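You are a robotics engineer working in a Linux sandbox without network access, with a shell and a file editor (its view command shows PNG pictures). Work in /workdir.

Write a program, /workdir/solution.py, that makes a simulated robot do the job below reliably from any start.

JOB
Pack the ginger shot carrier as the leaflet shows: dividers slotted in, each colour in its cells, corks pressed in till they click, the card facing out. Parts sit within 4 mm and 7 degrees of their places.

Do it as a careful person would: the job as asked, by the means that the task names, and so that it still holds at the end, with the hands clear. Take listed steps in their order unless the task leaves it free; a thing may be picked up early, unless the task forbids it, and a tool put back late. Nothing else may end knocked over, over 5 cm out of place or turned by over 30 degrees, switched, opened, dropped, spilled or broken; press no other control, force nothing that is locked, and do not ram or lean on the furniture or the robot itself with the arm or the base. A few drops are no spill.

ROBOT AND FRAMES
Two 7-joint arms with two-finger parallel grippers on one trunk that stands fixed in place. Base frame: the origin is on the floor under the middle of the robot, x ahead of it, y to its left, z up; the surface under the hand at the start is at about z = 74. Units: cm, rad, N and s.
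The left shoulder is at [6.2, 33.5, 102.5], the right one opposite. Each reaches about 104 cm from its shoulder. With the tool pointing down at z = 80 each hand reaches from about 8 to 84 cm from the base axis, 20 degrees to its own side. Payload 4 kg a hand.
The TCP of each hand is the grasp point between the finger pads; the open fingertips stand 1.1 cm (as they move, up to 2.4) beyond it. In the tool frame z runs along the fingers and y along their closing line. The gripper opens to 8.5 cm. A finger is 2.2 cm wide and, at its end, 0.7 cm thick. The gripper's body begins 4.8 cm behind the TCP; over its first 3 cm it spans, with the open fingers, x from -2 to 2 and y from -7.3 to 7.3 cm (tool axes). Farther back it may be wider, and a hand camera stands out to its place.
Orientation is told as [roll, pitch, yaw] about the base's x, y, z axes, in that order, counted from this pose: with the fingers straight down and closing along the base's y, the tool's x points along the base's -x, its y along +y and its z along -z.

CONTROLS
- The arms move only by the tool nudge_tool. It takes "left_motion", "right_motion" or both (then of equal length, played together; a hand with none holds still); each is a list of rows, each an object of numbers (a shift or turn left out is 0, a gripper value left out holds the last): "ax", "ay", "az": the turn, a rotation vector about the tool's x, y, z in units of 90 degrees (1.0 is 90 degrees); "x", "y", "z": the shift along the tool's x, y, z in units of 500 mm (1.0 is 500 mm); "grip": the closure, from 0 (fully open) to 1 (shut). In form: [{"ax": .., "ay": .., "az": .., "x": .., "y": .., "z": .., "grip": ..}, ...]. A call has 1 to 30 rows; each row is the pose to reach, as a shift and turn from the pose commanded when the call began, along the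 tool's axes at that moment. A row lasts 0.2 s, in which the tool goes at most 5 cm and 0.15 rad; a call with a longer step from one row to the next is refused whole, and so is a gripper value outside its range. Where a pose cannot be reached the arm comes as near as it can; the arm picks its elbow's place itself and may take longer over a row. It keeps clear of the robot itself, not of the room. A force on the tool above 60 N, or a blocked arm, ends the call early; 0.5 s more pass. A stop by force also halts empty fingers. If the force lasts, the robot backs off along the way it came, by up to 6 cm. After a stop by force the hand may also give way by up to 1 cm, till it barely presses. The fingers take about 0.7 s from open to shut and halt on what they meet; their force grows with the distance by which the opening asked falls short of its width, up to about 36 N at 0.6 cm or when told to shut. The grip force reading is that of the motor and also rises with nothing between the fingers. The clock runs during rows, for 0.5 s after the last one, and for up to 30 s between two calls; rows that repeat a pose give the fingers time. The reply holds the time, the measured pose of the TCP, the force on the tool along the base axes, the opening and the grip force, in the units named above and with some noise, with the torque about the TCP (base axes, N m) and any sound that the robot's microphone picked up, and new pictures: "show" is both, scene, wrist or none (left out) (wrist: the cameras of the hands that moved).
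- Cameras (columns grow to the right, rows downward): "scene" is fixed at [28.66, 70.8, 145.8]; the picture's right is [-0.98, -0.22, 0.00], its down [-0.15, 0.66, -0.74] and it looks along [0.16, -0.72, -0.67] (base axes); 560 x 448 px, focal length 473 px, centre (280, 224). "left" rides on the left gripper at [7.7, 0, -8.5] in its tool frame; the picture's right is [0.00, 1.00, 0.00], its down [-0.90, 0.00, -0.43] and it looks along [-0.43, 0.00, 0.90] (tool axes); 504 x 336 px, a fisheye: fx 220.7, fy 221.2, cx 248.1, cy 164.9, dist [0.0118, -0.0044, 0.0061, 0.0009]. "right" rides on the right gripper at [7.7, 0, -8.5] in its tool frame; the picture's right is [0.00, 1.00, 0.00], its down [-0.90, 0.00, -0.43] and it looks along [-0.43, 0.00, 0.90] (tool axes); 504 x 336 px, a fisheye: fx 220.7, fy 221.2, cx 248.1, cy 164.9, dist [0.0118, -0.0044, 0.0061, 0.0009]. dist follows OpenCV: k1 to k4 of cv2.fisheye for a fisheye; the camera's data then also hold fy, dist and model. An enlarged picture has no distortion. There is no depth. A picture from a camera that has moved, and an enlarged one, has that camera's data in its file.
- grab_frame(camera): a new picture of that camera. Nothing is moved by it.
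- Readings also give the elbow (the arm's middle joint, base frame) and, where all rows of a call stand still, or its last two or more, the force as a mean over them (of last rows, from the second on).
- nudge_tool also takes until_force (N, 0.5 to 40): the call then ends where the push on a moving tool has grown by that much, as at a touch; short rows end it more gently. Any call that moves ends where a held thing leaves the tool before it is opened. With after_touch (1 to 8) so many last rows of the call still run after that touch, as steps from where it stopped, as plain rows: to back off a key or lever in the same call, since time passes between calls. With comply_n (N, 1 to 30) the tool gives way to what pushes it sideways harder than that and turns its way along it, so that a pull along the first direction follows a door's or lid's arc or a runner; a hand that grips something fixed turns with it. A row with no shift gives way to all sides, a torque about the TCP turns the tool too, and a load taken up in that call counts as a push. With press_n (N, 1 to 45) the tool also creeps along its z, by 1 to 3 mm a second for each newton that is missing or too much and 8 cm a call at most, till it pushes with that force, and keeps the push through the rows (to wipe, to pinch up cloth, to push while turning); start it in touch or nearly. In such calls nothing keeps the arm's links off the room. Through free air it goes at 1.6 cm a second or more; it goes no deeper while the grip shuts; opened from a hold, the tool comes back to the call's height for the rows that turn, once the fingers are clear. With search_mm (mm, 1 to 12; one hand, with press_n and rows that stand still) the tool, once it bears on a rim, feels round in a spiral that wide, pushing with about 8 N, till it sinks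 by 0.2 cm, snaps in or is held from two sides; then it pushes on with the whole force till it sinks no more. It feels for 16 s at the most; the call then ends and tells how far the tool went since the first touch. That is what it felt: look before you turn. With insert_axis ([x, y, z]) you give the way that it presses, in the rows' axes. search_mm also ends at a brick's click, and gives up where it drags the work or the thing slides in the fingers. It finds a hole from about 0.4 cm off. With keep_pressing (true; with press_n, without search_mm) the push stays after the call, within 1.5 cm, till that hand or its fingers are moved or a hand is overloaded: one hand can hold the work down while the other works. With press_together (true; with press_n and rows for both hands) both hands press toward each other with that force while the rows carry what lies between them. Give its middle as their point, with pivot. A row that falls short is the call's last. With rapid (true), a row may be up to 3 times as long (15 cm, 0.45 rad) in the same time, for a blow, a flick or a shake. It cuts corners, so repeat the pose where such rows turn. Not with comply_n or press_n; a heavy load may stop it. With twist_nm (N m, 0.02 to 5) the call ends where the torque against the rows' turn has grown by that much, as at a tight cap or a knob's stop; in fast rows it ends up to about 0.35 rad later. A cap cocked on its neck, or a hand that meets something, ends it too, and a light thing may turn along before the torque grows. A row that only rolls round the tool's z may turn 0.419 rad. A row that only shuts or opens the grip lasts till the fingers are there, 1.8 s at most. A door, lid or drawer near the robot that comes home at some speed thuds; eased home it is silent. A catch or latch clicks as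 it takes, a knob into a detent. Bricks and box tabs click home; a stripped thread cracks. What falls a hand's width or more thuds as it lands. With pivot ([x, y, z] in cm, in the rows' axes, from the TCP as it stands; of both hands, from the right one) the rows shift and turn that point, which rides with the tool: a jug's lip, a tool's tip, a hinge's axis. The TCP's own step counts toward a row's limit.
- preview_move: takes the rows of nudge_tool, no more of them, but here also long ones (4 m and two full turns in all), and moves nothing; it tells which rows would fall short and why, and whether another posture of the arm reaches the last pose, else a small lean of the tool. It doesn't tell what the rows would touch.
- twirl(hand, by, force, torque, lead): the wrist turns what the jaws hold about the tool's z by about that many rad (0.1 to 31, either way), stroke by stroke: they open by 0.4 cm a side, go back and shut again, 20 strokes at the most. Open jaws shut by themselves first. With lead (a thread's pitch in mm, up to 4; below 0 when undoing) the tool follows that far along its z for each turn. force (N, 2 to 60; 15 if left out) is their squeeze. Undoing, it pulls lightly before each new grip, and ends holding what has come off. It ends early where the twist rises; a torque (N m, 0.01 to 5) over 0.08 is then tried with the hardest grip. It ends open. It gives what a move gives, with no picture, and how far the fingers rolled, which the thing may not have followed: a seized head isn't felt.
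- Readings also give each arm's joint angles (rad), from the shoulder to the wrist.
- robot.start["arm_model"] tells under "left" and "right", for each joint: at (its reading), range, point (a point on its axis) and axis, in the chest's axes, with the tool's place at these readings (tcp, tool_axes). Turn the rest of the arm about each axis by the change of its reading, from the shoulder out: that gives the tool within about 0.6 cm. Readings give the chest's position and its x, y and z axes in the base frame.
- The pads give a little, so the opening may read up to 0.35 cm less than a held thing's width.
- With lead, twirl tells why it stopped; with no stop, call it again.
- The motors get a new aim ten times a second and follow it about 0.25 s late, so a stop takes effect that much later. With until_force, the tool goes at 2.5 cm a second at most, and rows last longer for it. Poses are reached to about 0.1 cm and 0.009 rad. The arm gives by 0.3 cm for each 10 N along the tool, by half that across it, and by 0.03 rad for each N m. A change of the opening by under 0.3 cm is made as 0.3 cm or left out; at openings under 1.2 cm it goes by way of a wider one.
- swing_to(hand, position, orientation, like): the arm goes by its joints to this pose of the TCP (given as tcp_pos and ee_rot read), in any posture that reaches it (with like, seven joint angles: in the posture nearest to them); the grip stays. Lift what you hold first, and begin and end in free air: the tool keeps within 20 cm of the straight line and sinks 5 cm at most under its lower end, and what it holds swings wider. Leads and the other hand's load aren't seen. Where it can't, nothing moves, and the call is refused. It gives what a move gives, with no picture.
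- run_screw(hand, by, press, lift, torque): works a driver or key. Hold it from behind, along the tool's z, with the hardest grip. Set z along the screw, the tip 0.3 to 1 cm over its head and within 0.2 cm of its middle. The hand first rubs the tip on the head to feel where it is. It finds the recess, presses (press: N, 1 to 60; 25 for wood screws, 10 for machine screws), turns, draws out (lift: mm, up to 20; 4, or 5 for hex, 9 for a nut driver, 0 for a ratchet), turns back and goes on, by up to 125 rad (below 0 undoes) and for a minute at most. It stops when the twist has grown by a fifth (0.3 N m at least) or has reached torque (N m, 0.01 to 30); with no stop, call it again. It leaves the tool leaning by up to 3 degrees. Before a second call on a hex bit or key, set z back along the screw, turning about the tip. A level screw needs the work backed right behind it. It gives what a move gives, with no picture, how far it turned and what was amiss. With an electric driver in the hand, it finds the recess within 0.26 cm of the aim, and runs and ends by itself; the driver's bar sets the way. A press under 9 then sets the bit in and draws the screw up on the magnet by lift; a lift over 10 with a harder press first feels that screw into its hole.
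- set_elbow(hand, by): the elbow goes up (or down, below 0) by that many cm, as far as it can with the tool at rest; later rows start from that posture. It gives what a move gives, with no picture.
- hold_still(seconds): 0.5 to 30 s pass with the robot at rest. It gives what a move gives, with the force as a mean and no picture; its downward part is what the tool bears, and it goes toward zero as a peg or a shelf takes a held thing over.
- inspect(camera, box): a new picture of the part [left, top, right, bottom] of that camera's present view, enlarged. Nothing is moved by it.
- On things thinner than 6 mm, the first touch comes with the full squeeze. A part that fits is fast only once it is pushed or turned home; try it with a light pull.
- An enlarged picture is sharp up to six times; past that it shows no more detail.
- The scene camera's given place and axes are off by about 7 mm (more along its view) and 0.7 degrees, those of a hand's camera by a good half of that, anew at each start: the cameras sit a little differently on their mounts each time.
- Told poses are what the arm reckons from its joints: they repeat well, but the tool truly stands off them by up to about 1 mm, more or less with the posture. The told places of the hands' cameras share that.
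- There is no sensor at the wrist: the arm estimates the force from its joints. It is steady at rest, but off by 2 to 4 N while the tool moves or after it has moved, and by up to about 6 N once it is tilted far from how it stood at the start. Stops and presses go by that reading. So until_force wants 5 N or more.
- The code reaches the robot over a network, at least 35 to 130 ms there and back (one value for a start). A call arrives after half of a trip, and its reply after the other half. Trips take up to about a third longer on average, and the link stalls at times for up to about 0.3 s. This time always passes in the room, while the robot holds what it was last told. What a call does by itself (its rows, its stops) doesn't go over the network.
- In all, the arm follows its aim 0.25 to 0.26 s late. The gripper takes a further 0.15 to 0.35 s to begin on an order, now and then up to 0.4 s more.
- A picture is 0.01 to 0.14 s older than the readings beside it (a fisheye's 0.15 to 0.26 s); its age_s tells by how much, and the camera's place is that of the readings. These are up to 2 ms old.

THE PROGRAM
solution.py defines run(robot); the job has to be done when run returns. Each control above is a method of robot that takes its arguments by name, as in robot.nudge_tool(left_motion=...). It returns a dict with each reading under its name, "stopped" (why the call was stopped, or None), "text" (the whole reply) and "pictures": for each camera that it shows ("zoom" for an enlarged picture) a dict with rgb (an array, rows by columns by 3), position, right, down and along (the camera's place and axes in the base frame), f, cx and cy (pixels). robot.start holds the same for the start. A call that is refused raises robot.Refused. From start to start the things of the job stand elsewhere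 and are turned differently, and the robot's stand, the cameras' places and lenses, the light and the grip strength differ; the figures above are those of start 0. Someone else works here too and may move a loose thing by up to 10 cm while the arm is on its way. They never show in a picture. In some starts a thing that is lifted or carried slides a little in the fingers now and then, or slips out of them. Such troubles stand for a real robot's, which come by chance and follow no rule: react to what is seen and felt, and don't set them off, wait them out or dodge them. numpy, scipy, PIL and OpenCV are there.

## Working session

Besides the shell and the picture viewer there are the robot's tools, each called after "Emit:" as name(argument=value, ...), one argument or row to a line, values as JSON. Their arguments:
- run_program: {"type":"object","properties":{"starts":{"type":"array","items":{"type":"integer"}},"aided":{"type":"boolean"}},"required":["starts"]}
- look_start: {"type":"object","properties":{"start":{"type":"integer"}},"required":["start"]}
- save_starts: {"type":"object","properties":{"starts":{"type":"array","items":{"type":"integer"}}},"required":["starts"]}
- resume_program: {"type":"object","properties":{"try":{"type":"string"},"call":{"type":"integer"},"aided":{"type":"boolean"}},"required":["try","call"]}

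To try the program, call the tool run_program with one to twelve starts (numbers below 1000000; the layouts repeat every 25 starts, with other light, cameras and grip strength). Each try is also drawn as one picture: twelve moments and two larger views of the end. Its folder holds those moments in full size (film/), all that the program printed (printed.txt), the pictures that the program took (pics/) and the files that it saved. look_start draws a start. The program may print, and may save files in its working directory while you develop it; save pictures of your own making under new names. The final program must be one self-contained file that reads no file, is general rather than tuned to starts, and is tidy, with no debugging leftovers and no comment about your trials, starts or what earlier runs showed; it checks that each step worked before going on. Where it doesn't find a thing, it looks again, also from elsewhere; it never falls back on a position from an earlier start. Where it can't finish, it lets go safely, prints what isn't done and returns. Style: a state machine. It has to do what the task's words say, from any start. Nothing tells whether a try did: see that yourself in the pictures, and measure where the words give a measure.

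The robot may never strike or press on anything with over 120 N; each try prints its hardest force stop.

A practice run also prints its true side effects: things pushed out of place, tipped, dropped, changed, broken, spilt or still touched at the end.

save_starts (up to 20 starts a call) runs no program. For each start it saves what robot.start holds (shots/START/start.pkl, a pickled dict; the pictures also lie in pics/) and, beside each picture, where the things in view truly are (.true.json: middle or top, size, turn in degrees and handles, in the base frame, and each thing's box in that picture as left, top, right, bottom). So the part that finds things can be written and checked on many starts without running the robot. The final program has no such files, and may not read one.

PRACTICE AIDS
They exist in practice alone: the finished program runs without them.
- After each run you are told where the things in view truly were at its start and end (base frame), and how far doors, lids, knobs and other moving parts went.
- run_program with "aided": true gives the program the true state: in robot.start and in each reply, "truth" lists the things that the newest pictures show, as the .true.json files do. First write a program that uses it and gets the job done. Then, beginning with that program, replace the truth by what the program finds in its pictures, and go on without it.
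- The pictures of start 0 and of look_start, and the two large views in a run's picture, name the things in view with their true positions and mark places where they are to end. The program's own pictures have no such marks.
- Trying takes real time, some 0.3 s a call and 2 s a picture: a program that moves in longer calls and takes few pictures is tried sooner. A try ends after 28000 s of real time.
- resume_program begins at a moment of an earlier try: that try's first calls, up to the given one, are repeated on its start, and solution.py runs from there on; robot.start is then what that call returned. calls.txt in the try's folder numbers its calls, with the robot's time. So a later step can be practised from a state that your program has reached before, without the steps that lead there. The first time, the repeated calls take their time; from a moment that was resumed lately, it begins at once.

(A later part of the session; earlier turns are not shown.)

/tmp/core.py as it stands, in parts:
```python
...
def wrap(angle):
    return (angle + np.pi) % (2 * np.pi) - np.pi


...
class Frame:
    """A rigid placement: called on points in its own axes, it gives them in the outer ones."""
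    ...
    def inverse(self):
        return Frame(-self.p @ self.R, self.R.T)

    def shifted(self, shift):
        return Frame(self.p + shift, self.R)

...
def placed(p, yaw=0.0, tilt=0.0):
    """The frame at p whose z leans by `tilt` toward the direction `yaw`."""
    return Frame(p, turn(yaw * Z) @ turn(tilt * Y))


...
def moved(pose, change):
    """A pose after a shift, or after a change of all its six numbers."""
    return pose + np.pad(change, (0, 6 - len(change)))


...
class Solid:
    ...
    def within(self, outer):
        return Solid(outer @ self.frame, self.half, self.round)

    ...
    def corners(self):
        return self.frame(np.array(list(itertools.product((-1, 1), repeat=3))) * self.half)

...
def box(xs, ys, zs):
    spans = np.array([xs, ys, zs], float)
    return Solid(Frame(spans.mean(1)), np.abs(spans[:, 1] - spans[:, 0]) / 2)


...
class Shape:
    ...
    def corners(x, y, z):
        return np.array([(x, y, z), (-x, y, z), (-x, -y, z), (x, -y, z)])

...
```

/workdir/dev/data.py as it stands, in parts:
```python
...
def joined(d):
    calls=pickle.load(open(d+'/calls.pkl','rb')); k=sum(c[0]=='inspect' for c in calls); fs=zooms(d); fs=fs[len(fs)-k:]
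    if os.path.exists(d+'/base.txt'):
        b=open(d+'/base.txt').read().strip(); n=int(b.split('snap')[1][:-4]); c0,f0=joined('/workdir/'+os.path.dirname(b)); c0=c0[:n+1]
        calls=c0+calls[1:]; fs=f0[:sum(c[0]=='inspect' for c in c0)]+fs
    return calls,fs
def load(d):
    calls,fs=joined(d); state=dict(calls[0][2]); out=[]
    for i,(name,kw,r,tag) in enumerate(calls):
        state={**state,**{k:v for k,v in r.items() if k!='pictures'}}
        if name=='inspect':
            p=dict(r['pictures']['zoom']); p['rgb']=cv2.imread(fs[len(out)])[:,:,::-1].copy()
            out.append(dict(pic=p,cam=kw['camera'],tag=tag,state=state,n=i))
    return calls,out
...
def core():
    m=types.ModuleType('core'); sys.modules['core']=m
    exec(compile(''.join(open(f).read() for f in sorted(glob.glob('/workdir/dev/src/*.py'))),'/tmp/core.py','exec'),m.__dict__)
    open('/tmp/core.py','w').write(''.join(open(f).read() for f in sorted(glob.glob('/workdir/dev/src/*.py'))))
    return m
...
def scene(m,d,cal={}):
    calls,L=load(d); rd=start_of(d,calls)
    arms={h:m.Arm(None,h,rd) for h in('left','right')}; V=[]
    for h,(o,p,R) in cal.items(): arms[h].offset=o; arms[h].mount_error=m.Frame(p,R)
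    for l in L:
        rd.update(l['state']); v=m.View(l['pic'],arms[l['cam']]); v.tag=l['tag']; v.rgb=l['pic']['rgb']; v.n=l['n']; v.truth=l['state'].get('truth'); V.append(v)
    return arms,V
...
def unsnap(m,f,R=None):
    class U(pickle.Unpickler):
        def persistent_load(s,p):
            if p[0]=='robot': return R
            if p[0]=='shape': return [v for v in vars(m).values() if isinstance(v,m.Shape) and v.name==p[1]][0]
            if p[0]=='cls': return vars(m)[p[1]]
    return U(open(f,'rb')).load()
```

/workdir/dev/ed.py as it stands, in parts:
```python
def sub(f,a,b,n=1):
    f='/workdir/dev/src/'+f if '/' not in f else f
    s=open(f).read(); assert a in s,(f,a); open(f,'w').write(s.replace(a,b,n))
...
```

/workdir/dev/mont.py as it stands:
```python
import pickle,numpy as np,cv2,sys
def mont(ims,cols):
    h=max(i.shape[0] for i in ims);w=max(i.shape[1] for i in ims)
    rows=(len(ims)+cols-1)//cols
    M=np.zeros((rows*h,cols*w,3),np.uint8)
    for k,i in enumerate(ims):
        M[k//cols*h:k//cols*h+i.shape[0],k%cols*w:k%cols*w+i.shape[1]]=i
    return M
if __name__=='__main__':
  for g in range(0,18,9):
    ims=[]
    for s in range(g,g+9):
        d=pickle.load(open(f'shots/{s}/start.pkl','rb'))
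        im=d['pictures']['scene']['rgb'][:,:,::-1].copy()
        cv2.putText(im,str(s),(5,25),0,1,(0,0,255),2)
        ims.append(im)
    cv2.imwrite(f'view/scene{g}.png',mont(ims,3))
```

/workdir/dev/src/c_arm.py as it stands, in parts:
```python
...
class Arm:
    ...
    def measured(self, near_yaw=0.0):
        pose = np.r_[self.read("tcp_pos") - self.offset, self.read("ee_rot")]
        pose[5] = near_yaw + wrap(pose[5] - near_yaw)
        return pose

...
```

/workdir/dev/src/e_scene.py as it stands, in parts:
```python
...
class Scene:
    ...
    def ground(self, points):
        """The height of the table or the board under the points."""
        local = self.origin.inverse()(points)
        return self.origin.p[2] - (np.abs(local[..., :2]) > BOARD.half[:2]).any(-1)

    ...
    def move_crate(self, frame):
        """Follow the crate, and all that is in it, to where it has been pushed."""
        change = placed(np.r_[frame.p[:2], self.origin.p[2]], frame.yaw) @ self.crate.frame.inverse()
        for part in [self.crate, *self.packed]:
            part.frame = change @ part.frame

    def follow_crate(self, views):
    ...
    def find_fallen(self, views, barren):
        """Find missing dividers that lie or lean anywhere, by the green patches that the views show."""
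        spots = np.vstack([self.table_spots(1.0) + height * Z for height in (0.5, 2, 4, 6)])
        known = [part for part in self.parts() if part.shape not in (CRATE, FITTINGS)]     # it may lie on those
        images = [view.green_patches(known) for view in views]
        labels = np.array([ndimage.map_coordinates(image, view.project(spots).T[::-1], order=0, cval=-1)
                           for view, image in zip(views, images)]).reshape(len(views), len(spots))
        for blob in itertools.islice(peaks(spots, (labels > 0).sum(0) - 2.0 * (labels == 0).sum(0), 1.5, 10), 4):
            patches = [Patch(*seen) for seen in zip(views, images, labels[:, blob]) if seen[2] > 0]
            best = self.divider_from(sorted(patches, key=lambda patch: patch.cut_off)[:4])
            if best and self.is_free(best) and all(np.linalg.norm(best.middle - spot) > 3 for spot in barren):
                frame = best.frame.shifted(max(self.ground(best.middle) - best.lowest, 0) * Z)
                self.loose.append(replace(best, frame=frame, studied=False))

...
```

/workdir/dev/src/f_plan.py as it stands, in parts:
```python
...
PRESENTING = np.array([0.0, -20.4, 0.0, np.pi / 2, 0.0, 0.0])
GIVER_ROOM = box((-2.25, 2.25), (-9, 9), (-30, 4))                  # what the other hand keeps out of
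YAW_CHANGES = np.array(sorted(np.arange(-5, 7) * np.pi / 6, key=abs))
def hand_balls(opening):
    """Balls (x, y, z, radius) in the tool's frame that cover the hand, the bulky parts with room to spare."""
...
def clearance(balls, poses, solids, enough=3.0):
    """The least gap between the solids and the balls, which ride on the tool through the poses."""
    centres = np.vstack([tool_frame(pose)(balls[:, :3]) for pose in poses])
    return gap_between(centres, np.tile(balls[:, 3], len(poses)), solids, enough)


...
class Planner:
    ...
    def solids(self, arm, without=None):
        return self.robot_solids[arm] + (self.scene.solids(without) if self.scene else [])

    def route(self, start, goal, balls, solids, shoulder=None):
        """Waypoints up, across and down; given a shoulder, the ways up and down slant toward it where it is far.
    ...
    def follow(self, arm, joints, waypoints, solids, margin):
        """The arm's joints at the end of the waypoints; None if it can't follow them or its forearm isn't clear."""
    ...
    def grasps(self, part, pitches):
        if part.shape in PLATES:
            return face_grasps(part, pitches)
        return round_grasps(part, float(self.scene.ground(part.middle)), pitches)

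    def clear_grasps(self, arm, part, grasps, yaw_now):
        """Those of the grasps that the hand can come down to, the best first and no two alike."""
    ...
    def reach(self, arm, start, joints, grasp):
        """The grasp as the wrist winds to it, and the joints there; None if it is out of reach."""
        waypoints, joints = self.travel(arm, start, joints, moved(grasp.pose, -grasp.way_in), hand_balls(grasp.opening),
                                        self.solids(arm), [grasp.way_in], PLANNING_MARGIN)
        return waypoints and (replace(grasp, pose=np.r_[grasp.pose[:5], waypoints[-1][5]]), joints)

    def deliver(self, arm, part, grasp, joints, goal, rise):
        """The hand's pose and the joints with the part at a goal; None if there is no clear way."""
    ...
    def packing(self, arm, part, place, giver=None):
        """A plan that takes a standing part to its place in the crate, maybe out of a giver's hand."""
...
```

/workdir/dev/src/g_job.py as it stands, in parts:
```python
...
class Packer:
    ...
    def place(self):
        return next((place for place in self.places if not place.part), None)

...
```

```bash
cd /workdir/dev && for f in build.sh x_drop.py trace.py rec.py L.sh res.py data.py ed.py P; do echo "=== $f"; cat $f; done
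```

```text
=== build.sh
#!/bin/bash
# [STOP_AT=n] [RESUME=runs/x/snapN.pkl] build.sh [extra dev file]  -> dev build with tracing
cd /workdir && cat dev/src/*.py dev/rec.py > solution.py && echo "STOP_AT=${STOP_AT:-99}" >> solution.py && echo "RESUME='$([ -n "$RESUME" ] && base64 -w0 $RESUME)'" >> solution.py && echo "BASE='$RESUME'" >> solution.py && cat dev/trace.py "$@" >> solution.py && python3 -c "import ast;ast.parse(open('solution.py').read())" && wc -l solution.py
=== x_drop.py

# dev: let each divider topple once, to practise the recovery
_carry=Packer.carry
def _drop(self):
    k=self.places.index(self.place); done=self.__dict__.setdefault('_dropped',set())
    if k in done or k>2: return _carry(self)
    done.add(k); arm=self.plan.arm
    rng=np.random.default_rng(int(abs(self.robot.start['left_joint angles'][0])*1000)+k+SEED)
    a=arm.aim.copy(); arm.move(moved(a,4*Z),stride=2)
    far=rng.random()<.5 and k<2
    d=np.array([-rng.uniform(2.5,5) if far else rng.uniform(-1.5,1.5),rng.uniform(-2,2),2.6,rng.choice([-1,1])*.5,0,rng.uniform(-.6,.6)])
    if k<2 and d[3]*np.sin(a[5])>0 : d[3]*=-1
    arm.move(moved(a,d+[0,0,1.4,0,0,0]),moved(a,d),stride=2); dbg('DROP',d)
    arm.grip(8.5); raise Slipped
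Packer.carry=_drop
SEED=0
if RESUME: Packer.carry=_carry
=== trace.py

# ---- dev tracing
def _truth_parts(T):
    out=[]
    for t in T or []:
        n=t['name']; sh={'shor':SHORT,'hand':HANDLE,'labe':CARD,'ging':GINGER,'turm':TURMERIC,'beet':BEETROOT,'cork':CORK}.get(n[:4])
        if sh is not None: out.append((sh,np.array(t['centre']),t['yaw'],t['tilt']))
    return out
def _centre(p): return p.frame(np.vstack(p.shape.hulls)[:,2].max()/2*Z)
def _desc(p,R=None):
    s=f"{p.shape.name[:4]}{_centre(p)} T{np.degrees(p.frame.tilt):.1f} m{p.match:.2f}"
    T=_truth_parts(getattr(R,'seen',None))
    if T and p.shape in STOCK:
        t=min(T,key=lambda t:np.linalg.norm(t[1]-_centre(p)))
        s+=f" |err{_centre(p)-t[1]} T{t[3]}"+('' if t[0] is p.shape else ' IS '+t[0].name)
    return s
def _snap(P,R):
    import io,os
    class K(_pickle.Pickler):
        def persistent_id(s,o):
            if o is R: return ('robot',)
            if isinstance(o,Shape): return ('shape',o.name)
            if isinstance(o,type) and globals().get(o.__name__) is o: return ('cls',o.__name__)
            if isinstance(o,View): return ('none',)
            if isinstance(o,np.ndarray) and o.size>50000: return ('none',)
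    f=P.__dict__.pop('find_crate',None); P._n=R.n
    with open(f'snap{R.n}.pkl','wb') as o: K(o).dump(P)
def _unsnap(b,R):
    import io,base64
    class U(_pickle.Unpickler):
        def persistent_load(s,p):
            if p[0]=='robot': return R
            if p[0]=='shape': return [v for v in globals().values() if isinstance(v,Shape) and v.name==p[1]][0]
            if p[0]=='cls': return globals()[p[1]]
    return U(io.BytesIO(base64.b64decode(b))).load()
def main(R):
    global Packer
    FITS=[]
    def wrapm(cls,name,after):
        f=getattr(cls,name)
        def g(self,*a,**k):
            t=_time.process_time(); r=f(self,*a,**k); after(self,a,k,r,_time.process_time()-t); return r
        setattr(cls,name,g)
    def state(name):
        f=getattr(Packer,name)
        def g(self):
            if name=='choose': _snap(self,R)
            R.tag=name; t=_time.process_time(); r=f(self); dt=_time.process_time()-t
            x=''
            if name=='choose' and r is State.GRASP:
                p=self.plan; x=f"[{self.places.index(self.place)}] {p.arm.side} {_desc(p.part)} grasp{p.grasp.pose} o{p.grasp.opening:.1f} packs={p.packs} "+(f"goal{p.goal.p} T{p.goal.tilt:.2f} yaw{p.goal_yaw:.2f}" if p.goal else "HAND-OVER")
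            if name=='study' and r is not State.STUDY: x=' '.join(f"{p.shape.name[:2]}({p.middle[0]:.0f},{p.middle[1]:.0f}|{p.match:.2f}"+(f" T{np.degrees(p.frame.tilt):.0f}" if p.frame.tilt>.02 else '')+')' for p in self.scene.loose)
            if name=='study' and r is State.STUDY: x=str(self.barren[-1])
            if name=='find_crate' and self.scene: x=f"{self.scene.crate.frame.p} {self.scene.crate.frame.yaw:.4f} m{self.scene.crate.match:.2f} off{self.arms[1].offset}"
            dbg(f"== {name}->{r.name} #{R.n} t{R.clock:.0f} cpu{dt:.1f} {x}")
            if name=='check' and self.place and self.places.index(self.place)>=STOP_AT: return State.FINISH
            return r
        setattr(Packer,name,g)
    for s in State:
        if s is not State.DONE: state(s.name.lower())
    def on_refit(self,a,k,r,dt):
        if R.tag in('study','survey','search'): return
        FITS.append((a[1][0].n,R.tag,r.shape.name,r.frame.p,r.frame.R,r.match,a[0].frame.p,a[0].frame.R))
        dbg(f"   fit#{a[1][0].n} {_desc(r,R)} d{r.middle-a[0].middle} rot{turn_vector(r.frame.R@a[0].frame.R.T)*100}")
    wrapm(Scene,'refit',on_refit)
    def on_view(self,a,k,r,dt): self.n=R.n
    wrapm(View,'__init__',on_view)
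    def on_move(self,a,k,r,dt):
        if R.tag in('insert','set_down','press') and ('until_force' in k or r): dbg(f"   move#{R.n} e{(self.pose-a[-1])*[1,1,1,100,100,100]} F{self.read('wrist_force')} M{self.read('moment')} o{self.opening} {r}")
        elif r: dbg(f"   move#{R.n} to{a[-1]} at{self.pose} q{self.joints} {r}")
    wrapm(Arm,'move',on_move)
    wrapm(Arm,'press',lambda s,a,k,r,dt: dbg(f"   press#{R.n} at{s.pose[:3]} F{s.read('wrist_force')} o{s.opening}"))
    wrapm(Arm,'grip',lambda s,a,k,r,dt: dbg(f"   grip#{R.n} {a[0]:.2f} -> {s.opening} f{s.read('finger_force')}"))
    if RESUME:
        open('base.txt','w').write(BASE)
        P=_unsnap(RESUME,R); [a.__dict__.setdefault('clicked',False) for a in P.arms]; R.n=P._n; P.find_crate=lambda:State.CHOOSE
    else: P=Packer(R)
    try: P.run()
    finally:
        _pickle.dump(dict(fits=FITS,arms={a.side:(a.offset,a.mount_error.p,a.mount_error.R) for a in P.arms},crate=P.scene and (P.scene.crate.frame.p,P.scene.crate.frame.R)),open('fits.pkl','wb'))
=== rec.py

# ================= DEV TAIL (never in the final program) =================
import pickle as _pickle, time as _time, traceback as _tb
_LOG=open('log.txt','w')
np.set_printoptions(precision=2,suppress=True,linewidth=200)
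def dbg(*a): print(*a,file=_LOG,flush=True)
class Recorder:
    def __init__(s,robot):
        s._r=robot; s.Refused=robot.Refused; s.start=robot.start; s.calls=[]; s.tag=''; s.truth={}; s.n=0; s.clock=0
        s._keep('start',{},robot.start)
    def _keep(s,name,kw,r):
        c={k:v for k,v in r.items() if k!='pictures'}
        c['pictures']={k:{a:b for a,b in p.items() if a!='rgb'} for k,p in r.get('pictures',{}).items()}
        s.calls.append((name,kw,c,s.tag)); s.clock=r.get('clock',s.clock)
        t=r.get('truth')
        if t is not None: s.seen=t['things'] if isinstance(t,dict) else t
    def __getattr__(s,name):
        f=getattr(s._r,name)
        def g(**kw):
            s.n+=1
            try: r=f(**kw)
            except s.Refused as e:
                s.calls.append((name,kw,{'refused':str(e)},s.tag)); dbg('  REFUSED',name,e); raise
            s._keep(name,kw,r)
            ex=[l for l in r['text'].splitlines() if not l.startswith(('left_','right_','chest','clock')) and 'joints allow' not in l] if name not in('inspect','grab_frame') else []
            if ex: dbg(f'  #{s.n} t{s.clock}',ex)
            return r
        return g
    def save(s): _pickle.dump(s.calls,open('calls.pkl','wb'))
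def run(robot):
    rec=Recorder(robot)
    try: main(rec)
    except Exception: dbg(_tb.format_exc()); print(_tb.format_exc()[-600:])
    finally: rec.save()
=== L.sh
#!/bin/bash
cut -c1-${W:-150} /workdir/runs/$1/log.txt | sed "s/stopped in row.*force on the tool.*/STOP/; s/hand out of reach.*/OOR/" | grep -v "^  #.*STOP"
=== res.py
"""res.py run... : one line per run: state counts, retries, end errors from the last truth"""
import sys,re,collections,glob
for d in sys.argv[1:]:
  for d in sorted(glob.glob('/workdir/runs/'+d+'*')):
    L=open(d+'/log.txt').read().splitlines(); c=collections.Counter(); notes=[]; k=None; moves=0
    for l in L:
        m=re.match(r'== (\w+)->(\w+) #(\d+) t(\d+) cpu([\d.]+) ?(.*)',l)
        if l.startswith('   move#') and ' e[' in l: moves+=1
        if 'REFUSED' in l or 'out of reach' in l or 'thud' in l or 'Traceback' in l: notes.append(l.strip()[:60])
        if not m: continue
        a,b,n=m[1],m[2],m[3]; c[a]+=1; t=m[4]
        if a=='choose' and b=='GRASP': k=re.match(r'\[(\d+)\]',m[6])[1]
        if a=='insert' and moves>(3 if int(k)<3 else 2 if int(k)<9 else 1): notes.append(f'retry[{k}]x{moves}#{n}')
        if (b in('SEARCH','PUT_BACK') or (b=='SURVEY' and a!='find_crate') or (a=='grasp' and b=='CHOOSE')): notes.append(f'{a}>{b}[{k}]#{n}')
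        if float(m[5])>25: notes.append(f'cpu{m[5]}:{a}')
        moves=0
    print(d.split('/')[-1],f"t{t} study{c['study']} set{c['set_down']} search{c['search']}",open(d+'/printed.txt').read().strip().replace('\n','|')[-150:],'::',' '.join(notes)[:700])
=== data.py
import pickle,cv2,glob,numpy as np,sys,os
sys.path.insert(0,'/workdir/dev')
from mont import mont
def zooms(d): return sorted(glob.glob(d+'/pics/*_zoom.png'),key=lambda f:int(os.path.basename(f).split('_')[0]))
def joined(d):
    calls=pickle.load(open(d+'/calls.pkl','rb')); k=sum(c[0]=='inspect' for c in calls); fs=zooms(d); fs=fs[len(fs)-k:]
    if os.path.exists(d+'/base.txt'):
        b=open(d+'/base.txt').read().strip(); n=int(b.split('snap')[1][:-4]); c0,f0=joined('/workdir/'+os.path.dirname(b)); c0=c0[:n+1]
        calls=c0+calls[1:]; fs=f0[:sum(c[0]=='inspect' for c in c0)]+fs
    return calls,fs
def load(d):
    calls,fs=joined(d); state=dict(calls[0][2]); out=[]
    for i,(name,kw,r,tag) in enumerate(calls):
        state={**state,**{k:v for k,v in r.items() if k!='pictures'}}
        if name=='inspect':
            p=dict(r['pictures']['zoom']); p['rgb']=cv2.imread(fs[len(out)])[:,:,::-1].copy()
            out.append(dict(pic=p,cam=kw['camera'],tag=tag,state=state,n=i))
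    return calls,out
def show(ims,name='a',cols=6,size=300):
    cv2.imwrite(f'/workdir/view/{name}.png',mont([cv2.resize(np.ascontiguousarray(im if im.ndim==3 else np.dstack([im]*3))[:,:,::-1].clip(0,255).astype(np.uint8),(size,size),interpolation=cv2.INTER_AREA) for im in ims],cols))
import types
FLIP=False
def core():
    m=types.ModuleType('core'); sys.modules['core']=m
    exec(compile(''.join(open(f).read() for f in sorted(glob.glob('/workdir/dev/src/*.py'))),'/tmp/core.py','exec'),m.__dict__)
    open('/tmp/core.py','w').write(''.join(open(f).read() for f in sorted(glob.glob('/workdir/dev/src/*.py'))))
    return m
np.set_printoptions(precision=3,suppress=True,linewidth=170)
def start_of(d,calls):
    st=dict(calls[0][2]); st['pictures']={k:dict(v,rgb=np.zeros((336,504,3) if k!='scene' else (448,560,3),np.uint8)) for k,v in st['pictures'].items()}
    return st
def scene(m,d,cal={}):
    calls,L=load(d); rd=start_of(d,calls)
    arms={h:m.Arm(None,h,rd) for h in('left','right')}; V=[]
    for h,(o,p,R) in cal.items(): arms[h].offset=o; arms[h].mount_error=m.Frame(p,R)
    for l in L:
        rd.update(l['state']); v=m.View(l['pic'],arms[l['cam']]); v.tag=l['tag']; v.rgb=l['pic']['rgb']; v.n=l['n']; v.truth=l['state'].get('truth'); V.append(v)
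    return arms,V
def truth_parts(m,T):
    T=T['things'] if isinstance(T,dict) else T; out=[]
    for t in T:
        n=t['name']; sh={'shor':m.SHORT,'hand':m.HANDLE,'labe':m.CARD,'ging':m.GINGER,'turm':m.TURMERIC,'beet':m.BEETROOT,'cork':m.CORK}.get(n[:4])
        if sh is None: continue
        f=m.placed((0,0,0),np.radians(t['yaw']+90+(180 if FLIP and sh in m.BOTTLES else 0)),np.radians(t['tilt'])); f.p=np.array(t['centre'])-f.R[:,2]*np.vstack(sh.hulls)[:,2].max()/2
        out.append(m.Part(sh,f))
    return out
def overlay(m,v,parts,detail=True,crop=None,sc=2):
    im=cv2.resize(v.rgb,None,fx=sc,fy=sc,interpolation=cv2.INTER_CUBIC)
    for p in parts:
        for u in m.outline(p,v,[])[1]: cv2.circle(im,tuple(((u+.5)*sc).astype(int)),1,(0,0,255),-1)
    if crop is not None:
        c=(v.project(crop.middle)+.5)*sc; r=int(crop.radius*1.25*v.scale(crop.middle)*sc)
        im=cv2.getRectSubPix(im,(2*r,2*r),tuple(map(float,c)))
    return im
def calibrated(m,d):
    arms,V=scene(m,d); T=truth_parts(m,pickle.load(open(d+'/truth.pkl','rb')))
    C=[t for t in T if t.shape is m.CARD][0].frame.p-[14.5,0,0]
    for h,a in arms.items():
        vs=[v for v in V if v.arm is a and v.tag!='close' and v.shows(C[None]+[0,0,4])[0]]
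        c=m.Part(m.CRATE,m.placed(C)); sp=[2,2,1,1e-4,1e-4,.1]
        c=m.fit(c,vs,sp,1.5,calibrate=True); c=m.fit(c,vs,sp,.2,calibrate=True); a.offset=c.frame.p-C
    return arms,V,T,m.Part(m.CRATE,m.placed(C))
def replay(m,d):
    """views of a job run with the calibration it used; dict by call number"""
    F=pickle.load(open(d+'/fits.pkl','rb')); arms,V=scene(m,d,F['arms'])
    sh={s.name:s for s in (*m.STOCK,m.CRATE)}; fits={}
    for n,tag,name,p,R,match,p0,R0 in F['fits']: fits.setdefault(n,[]).append(m.Part(sh[name],m.Frame(p,R),match))
    return arms,{v.n:v for v in V},fits,m.Part(m.CRATE,m.Frame(*F['crate']))
def unsnap(m,f,R=None):
    class U(pickle.Unpickler):
        def persistent_load(s,p):
            if p[0]=='robot': return R
            if p[0]=='shape': return [v for v in vars(m).values() if isinstance(v,m.Shape) and v.name==p[1]][0]
            if p[0]=='cls': return vars(m)[p[1]]
    return U(open(f,'rb')).load()
=== ed.py
def sub(f,a,b,n=1):
    f='/workdir/dev/src/'+f if '/' not in f else f
    s=open(f).read(); assert a in s,(f,a); open(f,'w').write(s.replace(a,b,n))
def between(f,a,b,new):
    f='/workdir/dev/src/'+f
    s=open(f).read(); i=s.index(a); j=s.index(b,i+1) if b else len(s); open(f,'w').write(s[:i]+new+s[j:])
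=== P
#!/bin/bash
cd /workdir/dev; PYTHONPATH=$PYTHONPATH:/workdir/dev python3 "$@"
```

```bash
cd /workdir/dev && python3 - <<'E'
from ed import *
sub('e_scene.py','''                frame = best.frame.shifted(max(self.ground(best.middle) - best.lowest, 0) * Z)
''','''                corners = best.frame(best.shape.hulls[0])
                frame = best.frame.shifted(np.clip((self.ground(corners) - corners[:, 2]).max(), 0, 0.25) * Z)
''')
E
grep -n "==" ../runs/025_start7/log.txt | cut -c1-220 | tail -30; ls ../runs/025_start7/*.pkl ../runs/025_start13/*.pkl; grep -n "==" ../runs/026_*/log.txt | cut -c1-200 | tail
```

```text
1:== find_crate->SURVEY #37 t55 cpu1.8 [47.98  6.02 74.9 ] 0.0003 m0.86 off[0.03 0.02 0.03]
2:== survey->STUDY #68 t78 cpu1.8 
3:== study->STUDY #77 t108 cpu19.6 [ 45.32 -37.51  75.31]
4:== study->STUDY #85 t140 cpu21.2 [ 72.77 -22.9   74.55]
5:== study->SURVEY #85 t140 cpu18.3 sh(53,25|0.69) sh(53,39|0.69) ha(62,32|0.70) ca(63,6|0.60) gi(33,34|0.63) gi(36,6|0.64) tu(45,-24|0.52) tu(50,-18|0.60) be(46,30|0.59) be(54,-26|0.56) co(44,-31|0.92) co(39,-11|0.85) c
6:== survey->STUDY #110 t182 cpu1.3 
7:== study->STUDY #118 t207 cpu16.0 [33.98 33.55 75.96]
8:== study->STUDY #127 t238 cpu17.6 [ 68.84 -12.95  75.35]
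9:== study->CHOOSE #127 t238 cpu0.0 sh(53,25|0.55) sh(53,39|0.69) ha(62,32|0.67) ca(62,6|0.58) gi(33,34|0.73) gi(36,6|0.65) tu(45,-24|0.58) tu(50,-18|0.56) be(46,30|0.61) be(54,-26|0.55) co(44,-31|0.88) co(39,-11|0.85) c
10:== choose->GRASP #127 t238 cpu0.1 [0] left shor[52.98 25.05 78.  ] T0.0 m0.55 grasp[52.98 26.55 81.34 -0.   -0.    1.57] o2.1 packs=True goal[47.98  3.47 75.5 ] T0.00 yaw0.00
14:== grasp->CARRY #134 t252 cpu0.1 
17:== search->STUDY #144 t266 cpu0.3 
18:== study->STUDY #152 t278 cpu7.0 [48.83 24.47 76.1 ]
19:== study->STUDY #158 t288 cpu2.1 [41.88 32.57 76.83]
20:== study->CHOOSE #158 t288 cpu0.0 sh(53,39|0.73) ha(62,32|0.62) ca(62,6|0.58) gi(33,34|0.73) gi(36,6|0.65) tu(45,-24|0.58) tu(50,-18|0.56) be(54,-26|0.55) co(44,-31|0.88) co(39,-11|0.85) co(31,-9|0.89) co(45,-37|0.84 
21:== choose->GRASP #158 t288 cpu0.1 [0] left shor[52.95 39.05 77.99] T0.0 m0.73 grasp[52.94 40.55 81.34 -0.    0.    1.57] o2.1 packs=True goal[47.98  3.47 75.5 ] T0.00 yaw3.14
25:== grasp->CARRY #164 t298 cpu0.1 
26:== carry->INSERT #166 t304 cpu0.0 
37:== insert->CHECK #178 t317 cpu0.4 
39:== check->CHOOSE #184 t324 cpu0.2 
../runs/025_start13/calls.pkl
../runs/025_start13/fits.pkl
../runs/025_start13/snap113.pkl
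../runs/025_start13/snap129.pkl
../runs/025_start13/snap145.pkl
../runs/025_start13/snap161.pkl
../runs/025_start13/snap177.pkl
../runs/025_start13/snap193.pkl
../runs/025_start13/snap209.pkl
../runs/025_start13/snap225.pkl
../runs/025_start13/snap241.pkl
../runs/025_start13/snap257.pkl
../runs/025_start13/snap283.pkl
../runs/025_start13/snap305.pkl
../runs/025_start13/snap340.pkl
../runs/025_start13/snap365.pkl
../runs/025_start13/snap406.pkl
../runs/025_start13/snap84.pkl
../runs/025_start7/calls.pkl
../runs/025_start7/fits.pkl
../runs/025_start7/snap127.pkl
../runs/025_start7/snap158.pkl
../runs/025_start7/snap184.pkl
66:== search->STUDY #592 t911 cpu0.4 
67:== study->STUDY #602 t935 cpu2.6 [71.31 22.1  76.83]
68:== study->CHOOSE #602 t935 cpu0.0 ca(67,-4|0.62) gi(41,5|0.50) tu(59,-43|0.62) gi(63,15|0.58) tu(45,-33|0.51) be(45,-42|0.53) co(54,-23|0.82) co(56,-28|0.86) co(57,-34|0.87) co(52,-33|0.88) co(71,-
69:== choose->GRASP #602 t935 cpu0.2 [2] left hand[71.32 22.07 76.8 ] T74.5 m0.58 grasp[66.13 20.61 79.92  0.07 -0.    1.56] o2.5 packs=False HAND-OVER
74:== grasp->SEARCH #610 t947 cpu0.1 
75:== search->STUDY #617 t957 cpu0.4 
76:== study->STUDY #627 t981 cpu2.5 [71.44 22.13 76.8 ]
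77:== study->CHOOSE #627 t981 cpu0.0 ca(67,-4|0.62) gi(41,5|0.50) tu(59,-43|0.62) gi(63,15|0.56) tu(45,-33|0.51) be(45,-42|0.53) co(54,-23|0.82) co(56,-28|0.86) co(57,-34|0.87) co(52,-33|0.88) co(71,-
78:== choose->FINISH #627 t981 cpu0.0 
79:== finish->DONE #629 t990 cpu0.0 
```

```bash
cd /workdir/dev && STOP_AT=3 RESUME=runs/025_start13/snap406.pkl ./build.sh
```

```text
1981 solution.py
```

Emit:
resume_program(
  try="025_start13",
  call=406,
  aided=true,
)

```text
start 13: the program ran to its end; ended at 741 s after 92 calls; force stops 0; side effects: none; picture: runs/027_start13/film.png
truly, at the start (base frame, cm): short divider middle [58.0, 29.0, 78.1], turned -90.0 degrees; short divider middle [58.0, 15.0, 78.1], turned -90.0 degrees; handle divider middle [67.0, 22.0, 81.2], turned -90.0 degrees; ginger shot bottle middle [41.0, 4.6, 79.6], turned -86.0 degrees; ginger shot bottle middle [62.5, 14.7, 79.6], turned -56.0 degrees; turmeric shot bottle middle [59.0, -43.1, 79.6], turned 80.0 degrees; turmeric shot bottle middle [45.3, -33.2, 79.6], turned 12.0 degrees; beetroot shot bottle middle [43.4, -17.2, 79.6], turned 96.0 degrees; beetroot shot bottle middle [45.4, -42.5, 79.6], turned 117.0 degrees; label card middle [67.5, -4.0, 77.6], turned -90.0 degrees; cork stopper middle [51.6, -33.5, 76.3], turned -18.0 degrees; cork stopper middle [56.4, -28.3, 76.3], turned 13.0 degrees; cork stopper middle [76.5, -32.7, 75.3], turned 117.0 degrees; cork stopper middle [54.1, -22.8, 76.3], turned 9.0 degrees; cork stopper middle [57.1, -33.6, 76.3], turned 88.0 degrees; cork stopper middle [71.0, -26.4, 76.3], turned -61.0 degrees
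truly, at the end (base frame, cm): short divider middle [53.0, -1.5, 78.7], turned 0.0 degrees; short divider middle [53.1, -6.6, 78.7], turned 0.0 degrees; handle divider middle [69.9, 22.2, 76.1], turned -89.0 degrees; ginger shot bottle middle [41.0, 4.6, 79.6], turned -86.0 degrees; ginger shot bottle middle [62.7, 14.8, 79.6], turned -61.0 degrees; turmeric shot bottle middle [59.0, -43.1, 79.6], turned 80.0 degrees; turmeric shot bottle middle [45.3, -33.2, 79.6], turned 12.0 degrees; beetroot shot bottle middle [43.4, -17.2, 79.6], turned 96.0 degrees; beetroot shot bottle middle [45.4, -42.5, 79.6], turned 117.0 degrees; label card middle [67.5, -4.0, 77.6], turned -90.0 degrees; cork stopper middle [51.6, -33.5, 76.3], turned -18.0 degrees; cork stopper middle [56.4, -28.3, 76.3], turned 13.0 degrees; cork stopper middle [76.5, -32.7, 75.3], turned 117.0 degrees; cork stopper middle [54.1, -22.8, 76.3], turned 9.0 degrees; cork stopper middle [57.1, -33.6, 76.3], turned 88.0 degrees; cork stopper middle [71.0, -26.4, 76.3], turned -61.0 degrees
it#{a[1][0].n} {_desc(r,R)} d{r.middle-a[0].middle} rot{turn_vector(r.frame.R@a[0].frame.R.T)*100}")
                                                                      ~~~~~~~~~~~^^^^^^^^^^^^^^^^^^^^^^^^^^
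  File "solution.py", line 35, in turn_vector
    return Rotation.from_matrix(matrix).as_rotvec()
           ~~~~~~~~~~~~~~~~~~~~^^^^^^^^
  File "scipy/spatial/transform/_rotation.pyx", line 1143, in scipy.spatial.transform._rotation.Rotation.from_matrix
ValueError: Non-positive determinant (left-handed or null coordinate frame) in rotation matrix 0: [[0. 0. 0.]
 [0. 0. 0.]
 [0. 0. 0.]].
```

```bash
cd /workdir/dev && W=200 ./L.sh 027_start13
```

```text
== choose->GRASP #406 t569 cpu0.2 [2] left hand[69.71 22.26 77.14] T72.0 m0.69 grasp[64.61 23.55 80.49  0.11  0.    1.61] o2.5 packs=False HAND-OVER
   fit#408 hand[69.82 22.33 77.14] T72.0 m0.29 |err[0.12 0.13 1.04] T72 d[ 0.11  0.07 -0.  ] rot[ 0.    0.   -1.76]
== grasp->SEARCH #409 t572 cpu0.1 
== search->STUDY #416 t580 cpu0.3 
== study->STUDY #426 t604 cpu2.7 [69.68 22.26 76.1 ]
== study->CHOOSE #426 t604 cpu0.0 ca(67,-4|0.62) gi(41,5|0.50) tu(59,-43|0.62) gi(63,15|0.54) tu(45,-33|0.51) be(45,-42|0.53) co(54,-23|0.82) co(56,-28|0.86) co(57,-34|0.87) co(52,-33|0.88) co(71,-26|
== choose->GRASP #426 t604 cpu0.2 [2] left hand[69.69 22.29 76.05] T72.2 m0.53 grasp[64.58 23.58 79.38  0.11  0.    1.61] o2.5 packs=False HAND-OVER
   fit#428 hand[69.72 22.25 76.05] T72.2 m0.64 |err[ 0.02  0.05 -0.05] T72 d[ 0.03 -0.04 -0.  ] rot[-0.    0.01 -0.1 ]
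   fit#430 hand[69.74 22.24 76.05] T72.2 m0.77 |err[ 0.04  0.04 -0.05] T72 d[ 0.02 -0.01 -0.  ] rot[-0.    0.   -0.04]
   grip#432 0.00 -> 1.44 f27.7
== grasp->HAND_OVER #432 t614 cpu0.1 
   fit#436 hand[49.4  -1.22 94.6 ] T11.8 m0.63 |err[-0.1  -0.12  0.1 ] T12 d[-0.1 -0.1  0. ] rot[-0.26  0.07  0.68]
== hand_over->PUT_BACK #438 t626 cpu0.3 
   grip#443 2.35 -> 2.32 f0.0
== put_back->FOLLOW_CRATE #444 t638 cpu0.0 
   fit#447 crat[53.01 -3.94 77.71] T0.0 m0.87 d[-0.03  0.02  0.03] rot[-0.    0.    0.03]
   fit#447 crat[53.   -3.94 77.7 ] T0.0 m0.75 d[-0.    0.    0.02] rot[-0.    0.   -0.07]
   fit#447 crat[52.71 -3.95 77.64] T0.0 m0.53 d[-0.29 -0.95 -0.04] rot[ 0.   -0.   15.59]
   fit#447 crat[53.   -3.94 77.7 ] T0.0 m0.75 d[0.29 0.01 0.02] rot[-0.    0.    4.72]
   fit#447 crat[53.01 -3.94 77.71] T0.0 m0.85 d[-0.99 -0.94  0.03] rot[-0.    0.   10.34]
   fit#447 crat[53.   -3.94 77.7 ] T0.0 m0.75 d[-0.    0.    0.02] rot[-0.    0.   -0.04]
   fit#447 crat[53.65 -4.23 77.64] T0.0 m0.48 d[-0.35 -1.23 -0.04] rot[ 0.   -0.   -9.18]
   fit#447 crat[53.54 -4.22 77.68] T0.0 m0.32 d[-0.11  0.01 -0.  ] rot[ 0.   0.  -1.6]
   fit#447 crat[53.01 -3.94 77.7 ] T0.0 m0.84 d[ 0.01 -0.94  0.03] rot[-0.    0.    0.31]
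   fit#447 crat[53.   -3.94 77.7 ] T0.0 m0.75 d[-0.   -0.    0.02] rot[-0.    0.   -0.01]
   fit#447 crat[53.01 -3.94 77.7 ] T0.0 m0.84 d[-0.99 -0.94  0.03] rot[-0.   0.  -9.7]
   fit#447 crat[53.01 -3.94 77.7 ] T0.0 m0.75 d[-0.   -0.    0.02] rot[-0.    0.   -0.01]
   fit#447 crat[52.61 -4.31 77.63] T0.0 m0.37 d[-0.39 -1.31 -0.05] rot[ 0.   -0.    7.15]
   fit#447 crat[52.6  -4.27 77.7 ] T0.0 m0.26 d[-0.01  0.04  0.02] rot[ 0.   -0.   -0.69]
   fit#447 crat[52.33 -4.08 77.73] T0.0 m0.33 d[-0.67 -0.08  0.05] rot[-0.    0.   -7.99]
   fit#447 crat[52.38 -4.11 77.73] T0.0 m0.21 d[ 0.05 -0.04  0.05] rot[ 0.    0.   -1.59]
   fit#447 crat[53.21 -4.48 77.69] T0.0 m0.40 d[ 0.21 -0.48  0.01] rot[  0.     0.   -11.34]
   fit#447 crat[53.15 -4.52 77.66] T0.0 m0.25 d[-0.06 -0.04 -0.02] rot[-0.    0.   -2.07]
== follow_crate->SEARCH #451 t645 cpu1.8 
== search->STUDY #459 t668 cpu0.4 
== study->STUDY #469 t691 cpu2.2 [69.79 22.23 76.04]
== study->CHOOSE #469 t691 cpu0.0 ca(67,-4|0.62) gi(41,5|0.50) tu(59,-43|0.62) gi(63,15|0.57) tu(45,-33|0.51) be(45,-42|0.53) co(54,-23|0.82) co(56,-28|0.86) co(57,-34|0.87) co(52,-33|0.88) co(71,-26|
== choose->GRASP #469 t691 cpu0.1 [2] left hand[69.79 22.21 76.06] T72.3 m0.53 grasp[64.69 23.56 79.38  0.11  0.    1.6 ] o2.5 packs=False HAND-OVER
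   fit#471 hand[69.8  22.24 76.06] T72.3 m0.59 |err[-0.    0.04 -0.04] T72 d[ 0.01  0.03 -0.  ] rot[-0.    0.   -0.95]
   fit#473 hand[69.88 22.22 76.06] T72.3 m0.68 |err[ 0.08  0.02 -0.04] T72 d[ 0.08 -0.02 -0.  ] rot[-0.   -0.    0.16]
   grip#475 0.00 -> 1.44 f27.7
== grasp->HAND_OVER #475 t701 cpu0.1 
   fit#479 hand[49.34 -1.16 94.55] T11.5 m0.61 |err[-0.06 -0.16  0.05] T12 d[-0.16 -0.1  -0.01] rot[0.02 0.07 2.36]
== hand_over->PUT_BACK #481 t715 cpu0.3 
   grip#490 2.35 -> 2.32 f0.1
== put_back->FOLLOW_CRATE #491 t733 cpu0.1 
   fit#494 crat[53.01 -3.93 77.69] T0.1 m0.87 d[0.01 0.   0.01] rot[0.   0.   0.12]
   fit#494 crat[53.01 -3.93 77.68] T0.2 m0.75 d[-0.  0. -0.] rot[ 0.    0.   -0.04]
   fit#494 crat[53.02 -3.93 77.68] T0.4 m0.85 d[-0.98 -0.93  0.01] rot[ 0.   0.  10.4]
   fit#494 crat[53.01 -3.93 77.68] T0.5 m0.75 d[-0. -0.  0.] rot[ 0.    0.   -0.04]
   fit#494 crat[52.74 -3.94 77.65] T1.1 m0.53 d[-0.26 -0.94 -0.03] rot[ 0.   -0.   15.89]
   fit#494 crat[53.01 -3.94 77.69] T1.6 m0.76 d[0.27 0.   0.01] rot[0.   0.   4.47]
   fit#494 crat[53.01 -3.95 77.71] T3.1 m0.83 d[ 0.01 -0.95  0.04] rot[0.   0.   0.36]
   fit#494 crat[53.01 -3.96 77.76] T4.4 m0.73 d[-0.   -0.01  0.09] rot[ 0.    0.   -0.07]
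   fit#494 crat[53.02 -4.17 77.76] T8.8 m0.74 d[-0.98 -1.18  0.12] rot[ 0.    0.   -9.47]
   fit#494 crat[53.03 -4.21 77.81] T12.4 m0.71 d[ 0.01 -0.04  0.19] rot[-0.   -0.   -0.19]
   fit#494 crat[54.   -2.98 77.43] T24.4 m0.00 d[0. 0. 0.] rot[-0. -0. -0.]
   fit#494 crat[54.   -2.97 77.2 ] T34.0 m0.00 d[0. 0. 0.] rot[-0. -0.  0.]
   fit#494 crat[53.02 -2.97 76.2 ] T61.8 m0.00 d[0. 0. 0.] rot[-0.  0.  0.]
   fit#494 crat[53.01 -2.98 75.51] T77.1 m0.00 d[0. 0. 0.] rot[-0.  0. -0.]
   fit#494 crat[53.   -4.   74.89] T89.9 m0.00 d[0. 0. 0.] rot[-0. -0.  0.]
   fit#494 crat[53.   -4.   74.88] T90.0 m0.00 d[0. 0. 0.] rot[-0.  0. -0.]
Traceback (most recent call last):
  File "solution.py", line 1896, in run
    try: main(rec)
         ~~~~^^^^^
  File "solution.py", line 1979, in main
    try: P.run()
         ~~~~~^^
  File "solution.py", line 1404, in run
    state = getattr(self, state.name.lower())()
  File "solution.py", line 1949, in g
    R.tag=name; t=_time.process_time(); r=f(self); dt=_time.process_time()-t
                                          ~^^^^^^
  File "solution.py", line 1830, in follow_crate
    self.scene.follow_crate(self.look_round(self.scene.crate.middle, 19, 34))
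    ~~~~~~~~~~~~~~~~~~~~~~~^^^^^^^^^^^^^^^^^^^^^^^^^^^^^^^^^^^^^^^^^^^^^^^^^^
  File "solution.py", line 813, in follow_crate
    seen = self.refit(self.crate, views, [2, 2, 0.1, 1e-4, 1e-4, 0.2], reach, finest=reach / 5)
  File "solution.py", line 1943, in g
    t=_time.process_time(); r=f(self,*a,**k); after(self,a,k,r,_time.process_time()-t); return r
                                              ~~~~~^^^^^^^^^^^^^^^^^^^^^^^^^^^^^^^^^^^
  File "solution.py", line 1965, in on_refit
    dbg(f"   fit#{a[1][0].n} {_desc(r,R)} d{r.middle-a[0].middle} rot{turn_vector(r.frame.R@a[0].frame.R.T)*100}")
                                                                      ~~~~~~~~~~~^^^^^^^^^^^^^^^^^^^^^^^^^^
  File "solution.py", line 35, in turn_vector
    return Rotation.from_matrix(matrix).as_rotvec()
           ~~~~~~~~~~~~~~~~~~~~^^^^^^^^
  File "scipy/spatial/transform/_rotation.pyx", line 1143, in scipy.spatial.transform._rotation.Rotation.from_matrix
ValueError: Non-positive determinant (left-handed or null coordinate frame) in rotation matrix 0: [[0. 0. 0.]
 [0. 0. 0.]
 [0. 0. 0.]].
```

```bash
cd /workdir/dev && python3 - <<'E'
from ed import *
sub('e_scene.py','''        change = placed(np.r_[frame.p[:2], self.origin.p[2]], frame.yaw) @ self.crate.frame.inverse()
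        for part in [self.crate, *self.packed]:
            part.frame = change @ part.frame
''','''        level = placed(np.r_[frame.p[:2], self.origin.p[2]], frame.yaw)
        for part in self.packed:
            part.frame = level @ self.crate.frame.inverse() @ part.frame
        self.crate.frame = level
''')
E
cat > /tmp/ho.py <<'E'
from data import *
import itertools
m=core(); d='/workdir/runs/027_start13'
P=unsnap(m,d+'/snap426.pkl'); calls,_=joined(d)
rd=P.arms[0].readings
for c in calls[427:437]: rd.update({k:v for k,v in c[2].items() if k!='pictures'})
g,t=P.arms
g.aim=g.measured(np.pi); print(g.aim,t.aim,t.joints)
F=pickle.load(open(d+'/fits.pkl','rb'))['fits']; f=[f for f in F if f[0]==436][0]
part=[p for p in P.scene.loose if p.shape is m.HANDLE][0]; part.frame=m.Frame(f[3],f[4]); print(part.frame.p,part.frame.R)
pl=P.planner; place=P.place
target=P.scene.crate.frame@place.frame
for pitches in ((0,), (-0.3, 0.3, -0.55, 0.55)):
    gs=list(pl.grasps(part,pitches)); print(len(gs))
    gs=[gr for gr in gs if m.clearance(m.hand_balls(gr.opening),[gr.pose],[m.GIVER_ROOM.within(g.frame)])>0]; print('giver-free',len(gs))
    for gr in pl.clear_grasps(t,part,gs,t.aim[5]):
        r=pl.reach(t,t.aim,t.joints,gr); print(gr.pose,bool(r))
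        if r:
            print([bool(pl.deliver(t,part,r[0],r[1],goal,place.rise)) for goal in (target,target@m.placed((0,0,0),np.pi))])
print(pl.packing(t,part,place,g))
E
./P /tmp/ho.py
```

```text
[48.05   1.67  99.98   1.574  0.002  3.141] [ 40.    -47.    108.      0.     -0.002  -1.571] [-0.682  0.15  -0.344  1.593  0.054  1.401  1.901]
[49.401 -2.491 88.509] [[-0.001  1.     0.   ]
 [-0.979 -0.001  0.205]
 [ 0.205  0.     0.979]]
20
giver-free 0
80
giver-free 10
[ 52.528   0.094 100.899   0.24   -0.537   3.015] False
[ 53.473   0.097 100.923   0.215  -0.293   3.077] False
[ 52.473   0.099 100.923  -0.215   0.293  -0.065] False
[ 52.528   0.094 100.899  -0.24    0.537  -0.126] False
None
```

```bash
cd /workdir/dev && python3 - <<'E'
from ed import *
sub('f_plan.py','GIVER_ROOM = box((-2.25, 2.25), (-9, 9), (-30, 4))                  #','GIVER_ROOM = box((-2.25, 2.25), (-7.2, 7.2), (-30, 4))              #')
E
cat >> /tmp/ho.py <<'E'
gr=gs[0]
for gr in pl.grasps(part,(0,)):
    if gr.opening<2: continue
    goal=m.moved(gr.pose,-gr.way_in); balls=m.hand_balls(gr.opening); sol=pl.solids(t)
    for yaw in t.aim[5]+m.wrap(goal[5]-t.aim[5])+np.array([0,-2*np.pi,2*np.pi]):
        if abs(yaw-t.aim[5])>6: continue
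        w=pl.route(t.aim,np.r_[goal[:5],yaw],balls,sol)
        j=w and pl.follow(t,t.joints,[t.aim,*w,m.moved(w[-1],gr.way_in)],sol,-1)
        print(gr.pose,round(yaw,2),round(m.clearance(balls,[gr.pose],[m.GIVER_ROOM.within(g.frame)]),2),w and len(w),j)
print(t.chain.limits.T)
E
./P /tmp/ho.py
```

```text
[48.05   1.67  99.98   1.574  0.002  3.141] [ 40.    -47.    108.      0.     -0.002  -1.571] [-0.682  0.15  -0.344  1.593  0.054  1.401  1.901]
[49.401 -2.491 88.509] [[-0.001  1.     0.   ]
 [-0.979 -0.001  0.205]
 [ 0.205  0.     0.979]]
20
giver-free 6
[ 52.402   0.101 100.934   0.206   0.      3.14 ] False
[ 52.402   0.101 100.934  -0.206  -0.     -0.001] False
80
giver-free 12
[ 52.473   0.099 100.923   0.215  -0.293   3.077] False
[ 52.528   0.094 100.899   0.24   -0.537   3.015] False
[ 52.473   0.099 100.923  -0.215   0.293  -0.065] False
[ 52.528   0.094 100.899  -0.24    0.537  -0.126] False
None
[ 50.902   0.103 100.933   0.206   0.      3.14 ] -3.14 -1.49 1 [ 0.57   0.769 -0.373  0.896  0.391  1.67  -0.858]
[ 50.902   0.103 100.933   0.206   0.      3.14 ] 3.14 -1.49 1 None
[ 52.402   0.101 100.934   0.206   0.      3.14 ] -3.14 0.01 1 [ 0.572  0.8   -0.35   0.831  0.389  1.695 -0.825]
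[ 52.402   0.101 100.934   0.206   0.      3.14 ] 3.14 0.01 1 None
[ 49.402   0.106 100.933   0.206   0.      3.14 ] -3.14 -2.99 1 [ 0.567  0.741 -0.397  0.957  0.394  1.647 -0.892]
[ 49.402   0.106 100.933   0.206   0.      3.14 ] 3.14 -2.99 1 None
[ 46.402   0.11  100.932   0.206   0.      3.14 ] -3.14 -2.72 1 [ 0.557  0.691 -0.455  1.066  0.405  1.611 -0.964]
[ 46.402   0.11  100.932   0.206   0.      3.14 ] 3.14 -2.72 1 None
[ 53.402   0.1   100.934   0.206   0.      3.14 ] -3.14 0.75 1 [ 0.574  0.822 -0.336  0.784  0.387  1.713 -0.802]
[ 53.402   0.1   100.934   0.206   0.      3.14 ] 3.14 0.75 1 None
[ 47.902   0.108 100.932  -0.206  -0.     -0.001] -0.0 -3.16 1 [ 0.433  0.786 -0.769  1.005  0.616  1.7    2.082]
[ 47.902   0.108 100.932  -0.206  -0.     -0.001] -6.28 -3.16 1 [ 0.735  0.677 -0.038  1.024  0.172  1.585 -3.92 ]
[ 46.402   0.11  100.932  -0.206  -0.     -0.001] -0.0 -2.72 1 [ 0.429  0.763 -0.782  1.059  0.605  1.681  2.049]
[ 46.402   0.11  100.932  -0.206  -0.     -0.001] -6.28 -2.72 1 [ 0.73   0.65  -0.084  1.076  0.194  1.567 -3.96 ]
[ 49.402   0.106 100.933  -0.206  -0.     -0.001] -0.0 -2.99 1 [ 0.44   0.81  -0.751  0.949  0.624  1.719  2.118]
[ 49.402   0.106 100.933  -0.206  -0.     -0.001] -6.28 -2.99 1 [ 0.738  0.707  0.006  0.968  0.149  1.606 -3.882]
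[ 52.402   0.101 100.934  -0.206  -0.     -0.001] -0.0 0.01 1 [ 0.454  0.864 -0.724  0.822  0.648  1.765  2.191]
[ 52.402   0.101 100.934  -0.206  -0.     -0.001] -6.28 0.01 1 [ 0.736  0.772  0.087  0.843  0.101  1.657 -3.811]
[ 45.402   0.111 100.932  -0.206  -0.     -0.001] -0.0 -1.72 1 [ 0.427  0.747 -0.791  1.092  0.598  1.669  2.027]
[ 45.402   0.111 100.932  -0.206  -0.     -0.001] -6.28 -1.72 1 [ 0.725  0.633 -0.116  1.109  0.208  1.556 -3.987]
[[-3.054 -2.199 -3.054  0.035 -3.054 -2.042 -3.054]
 [ 3.054  2.199  3.054  2.531  3.054  2.042  3.054]]
```

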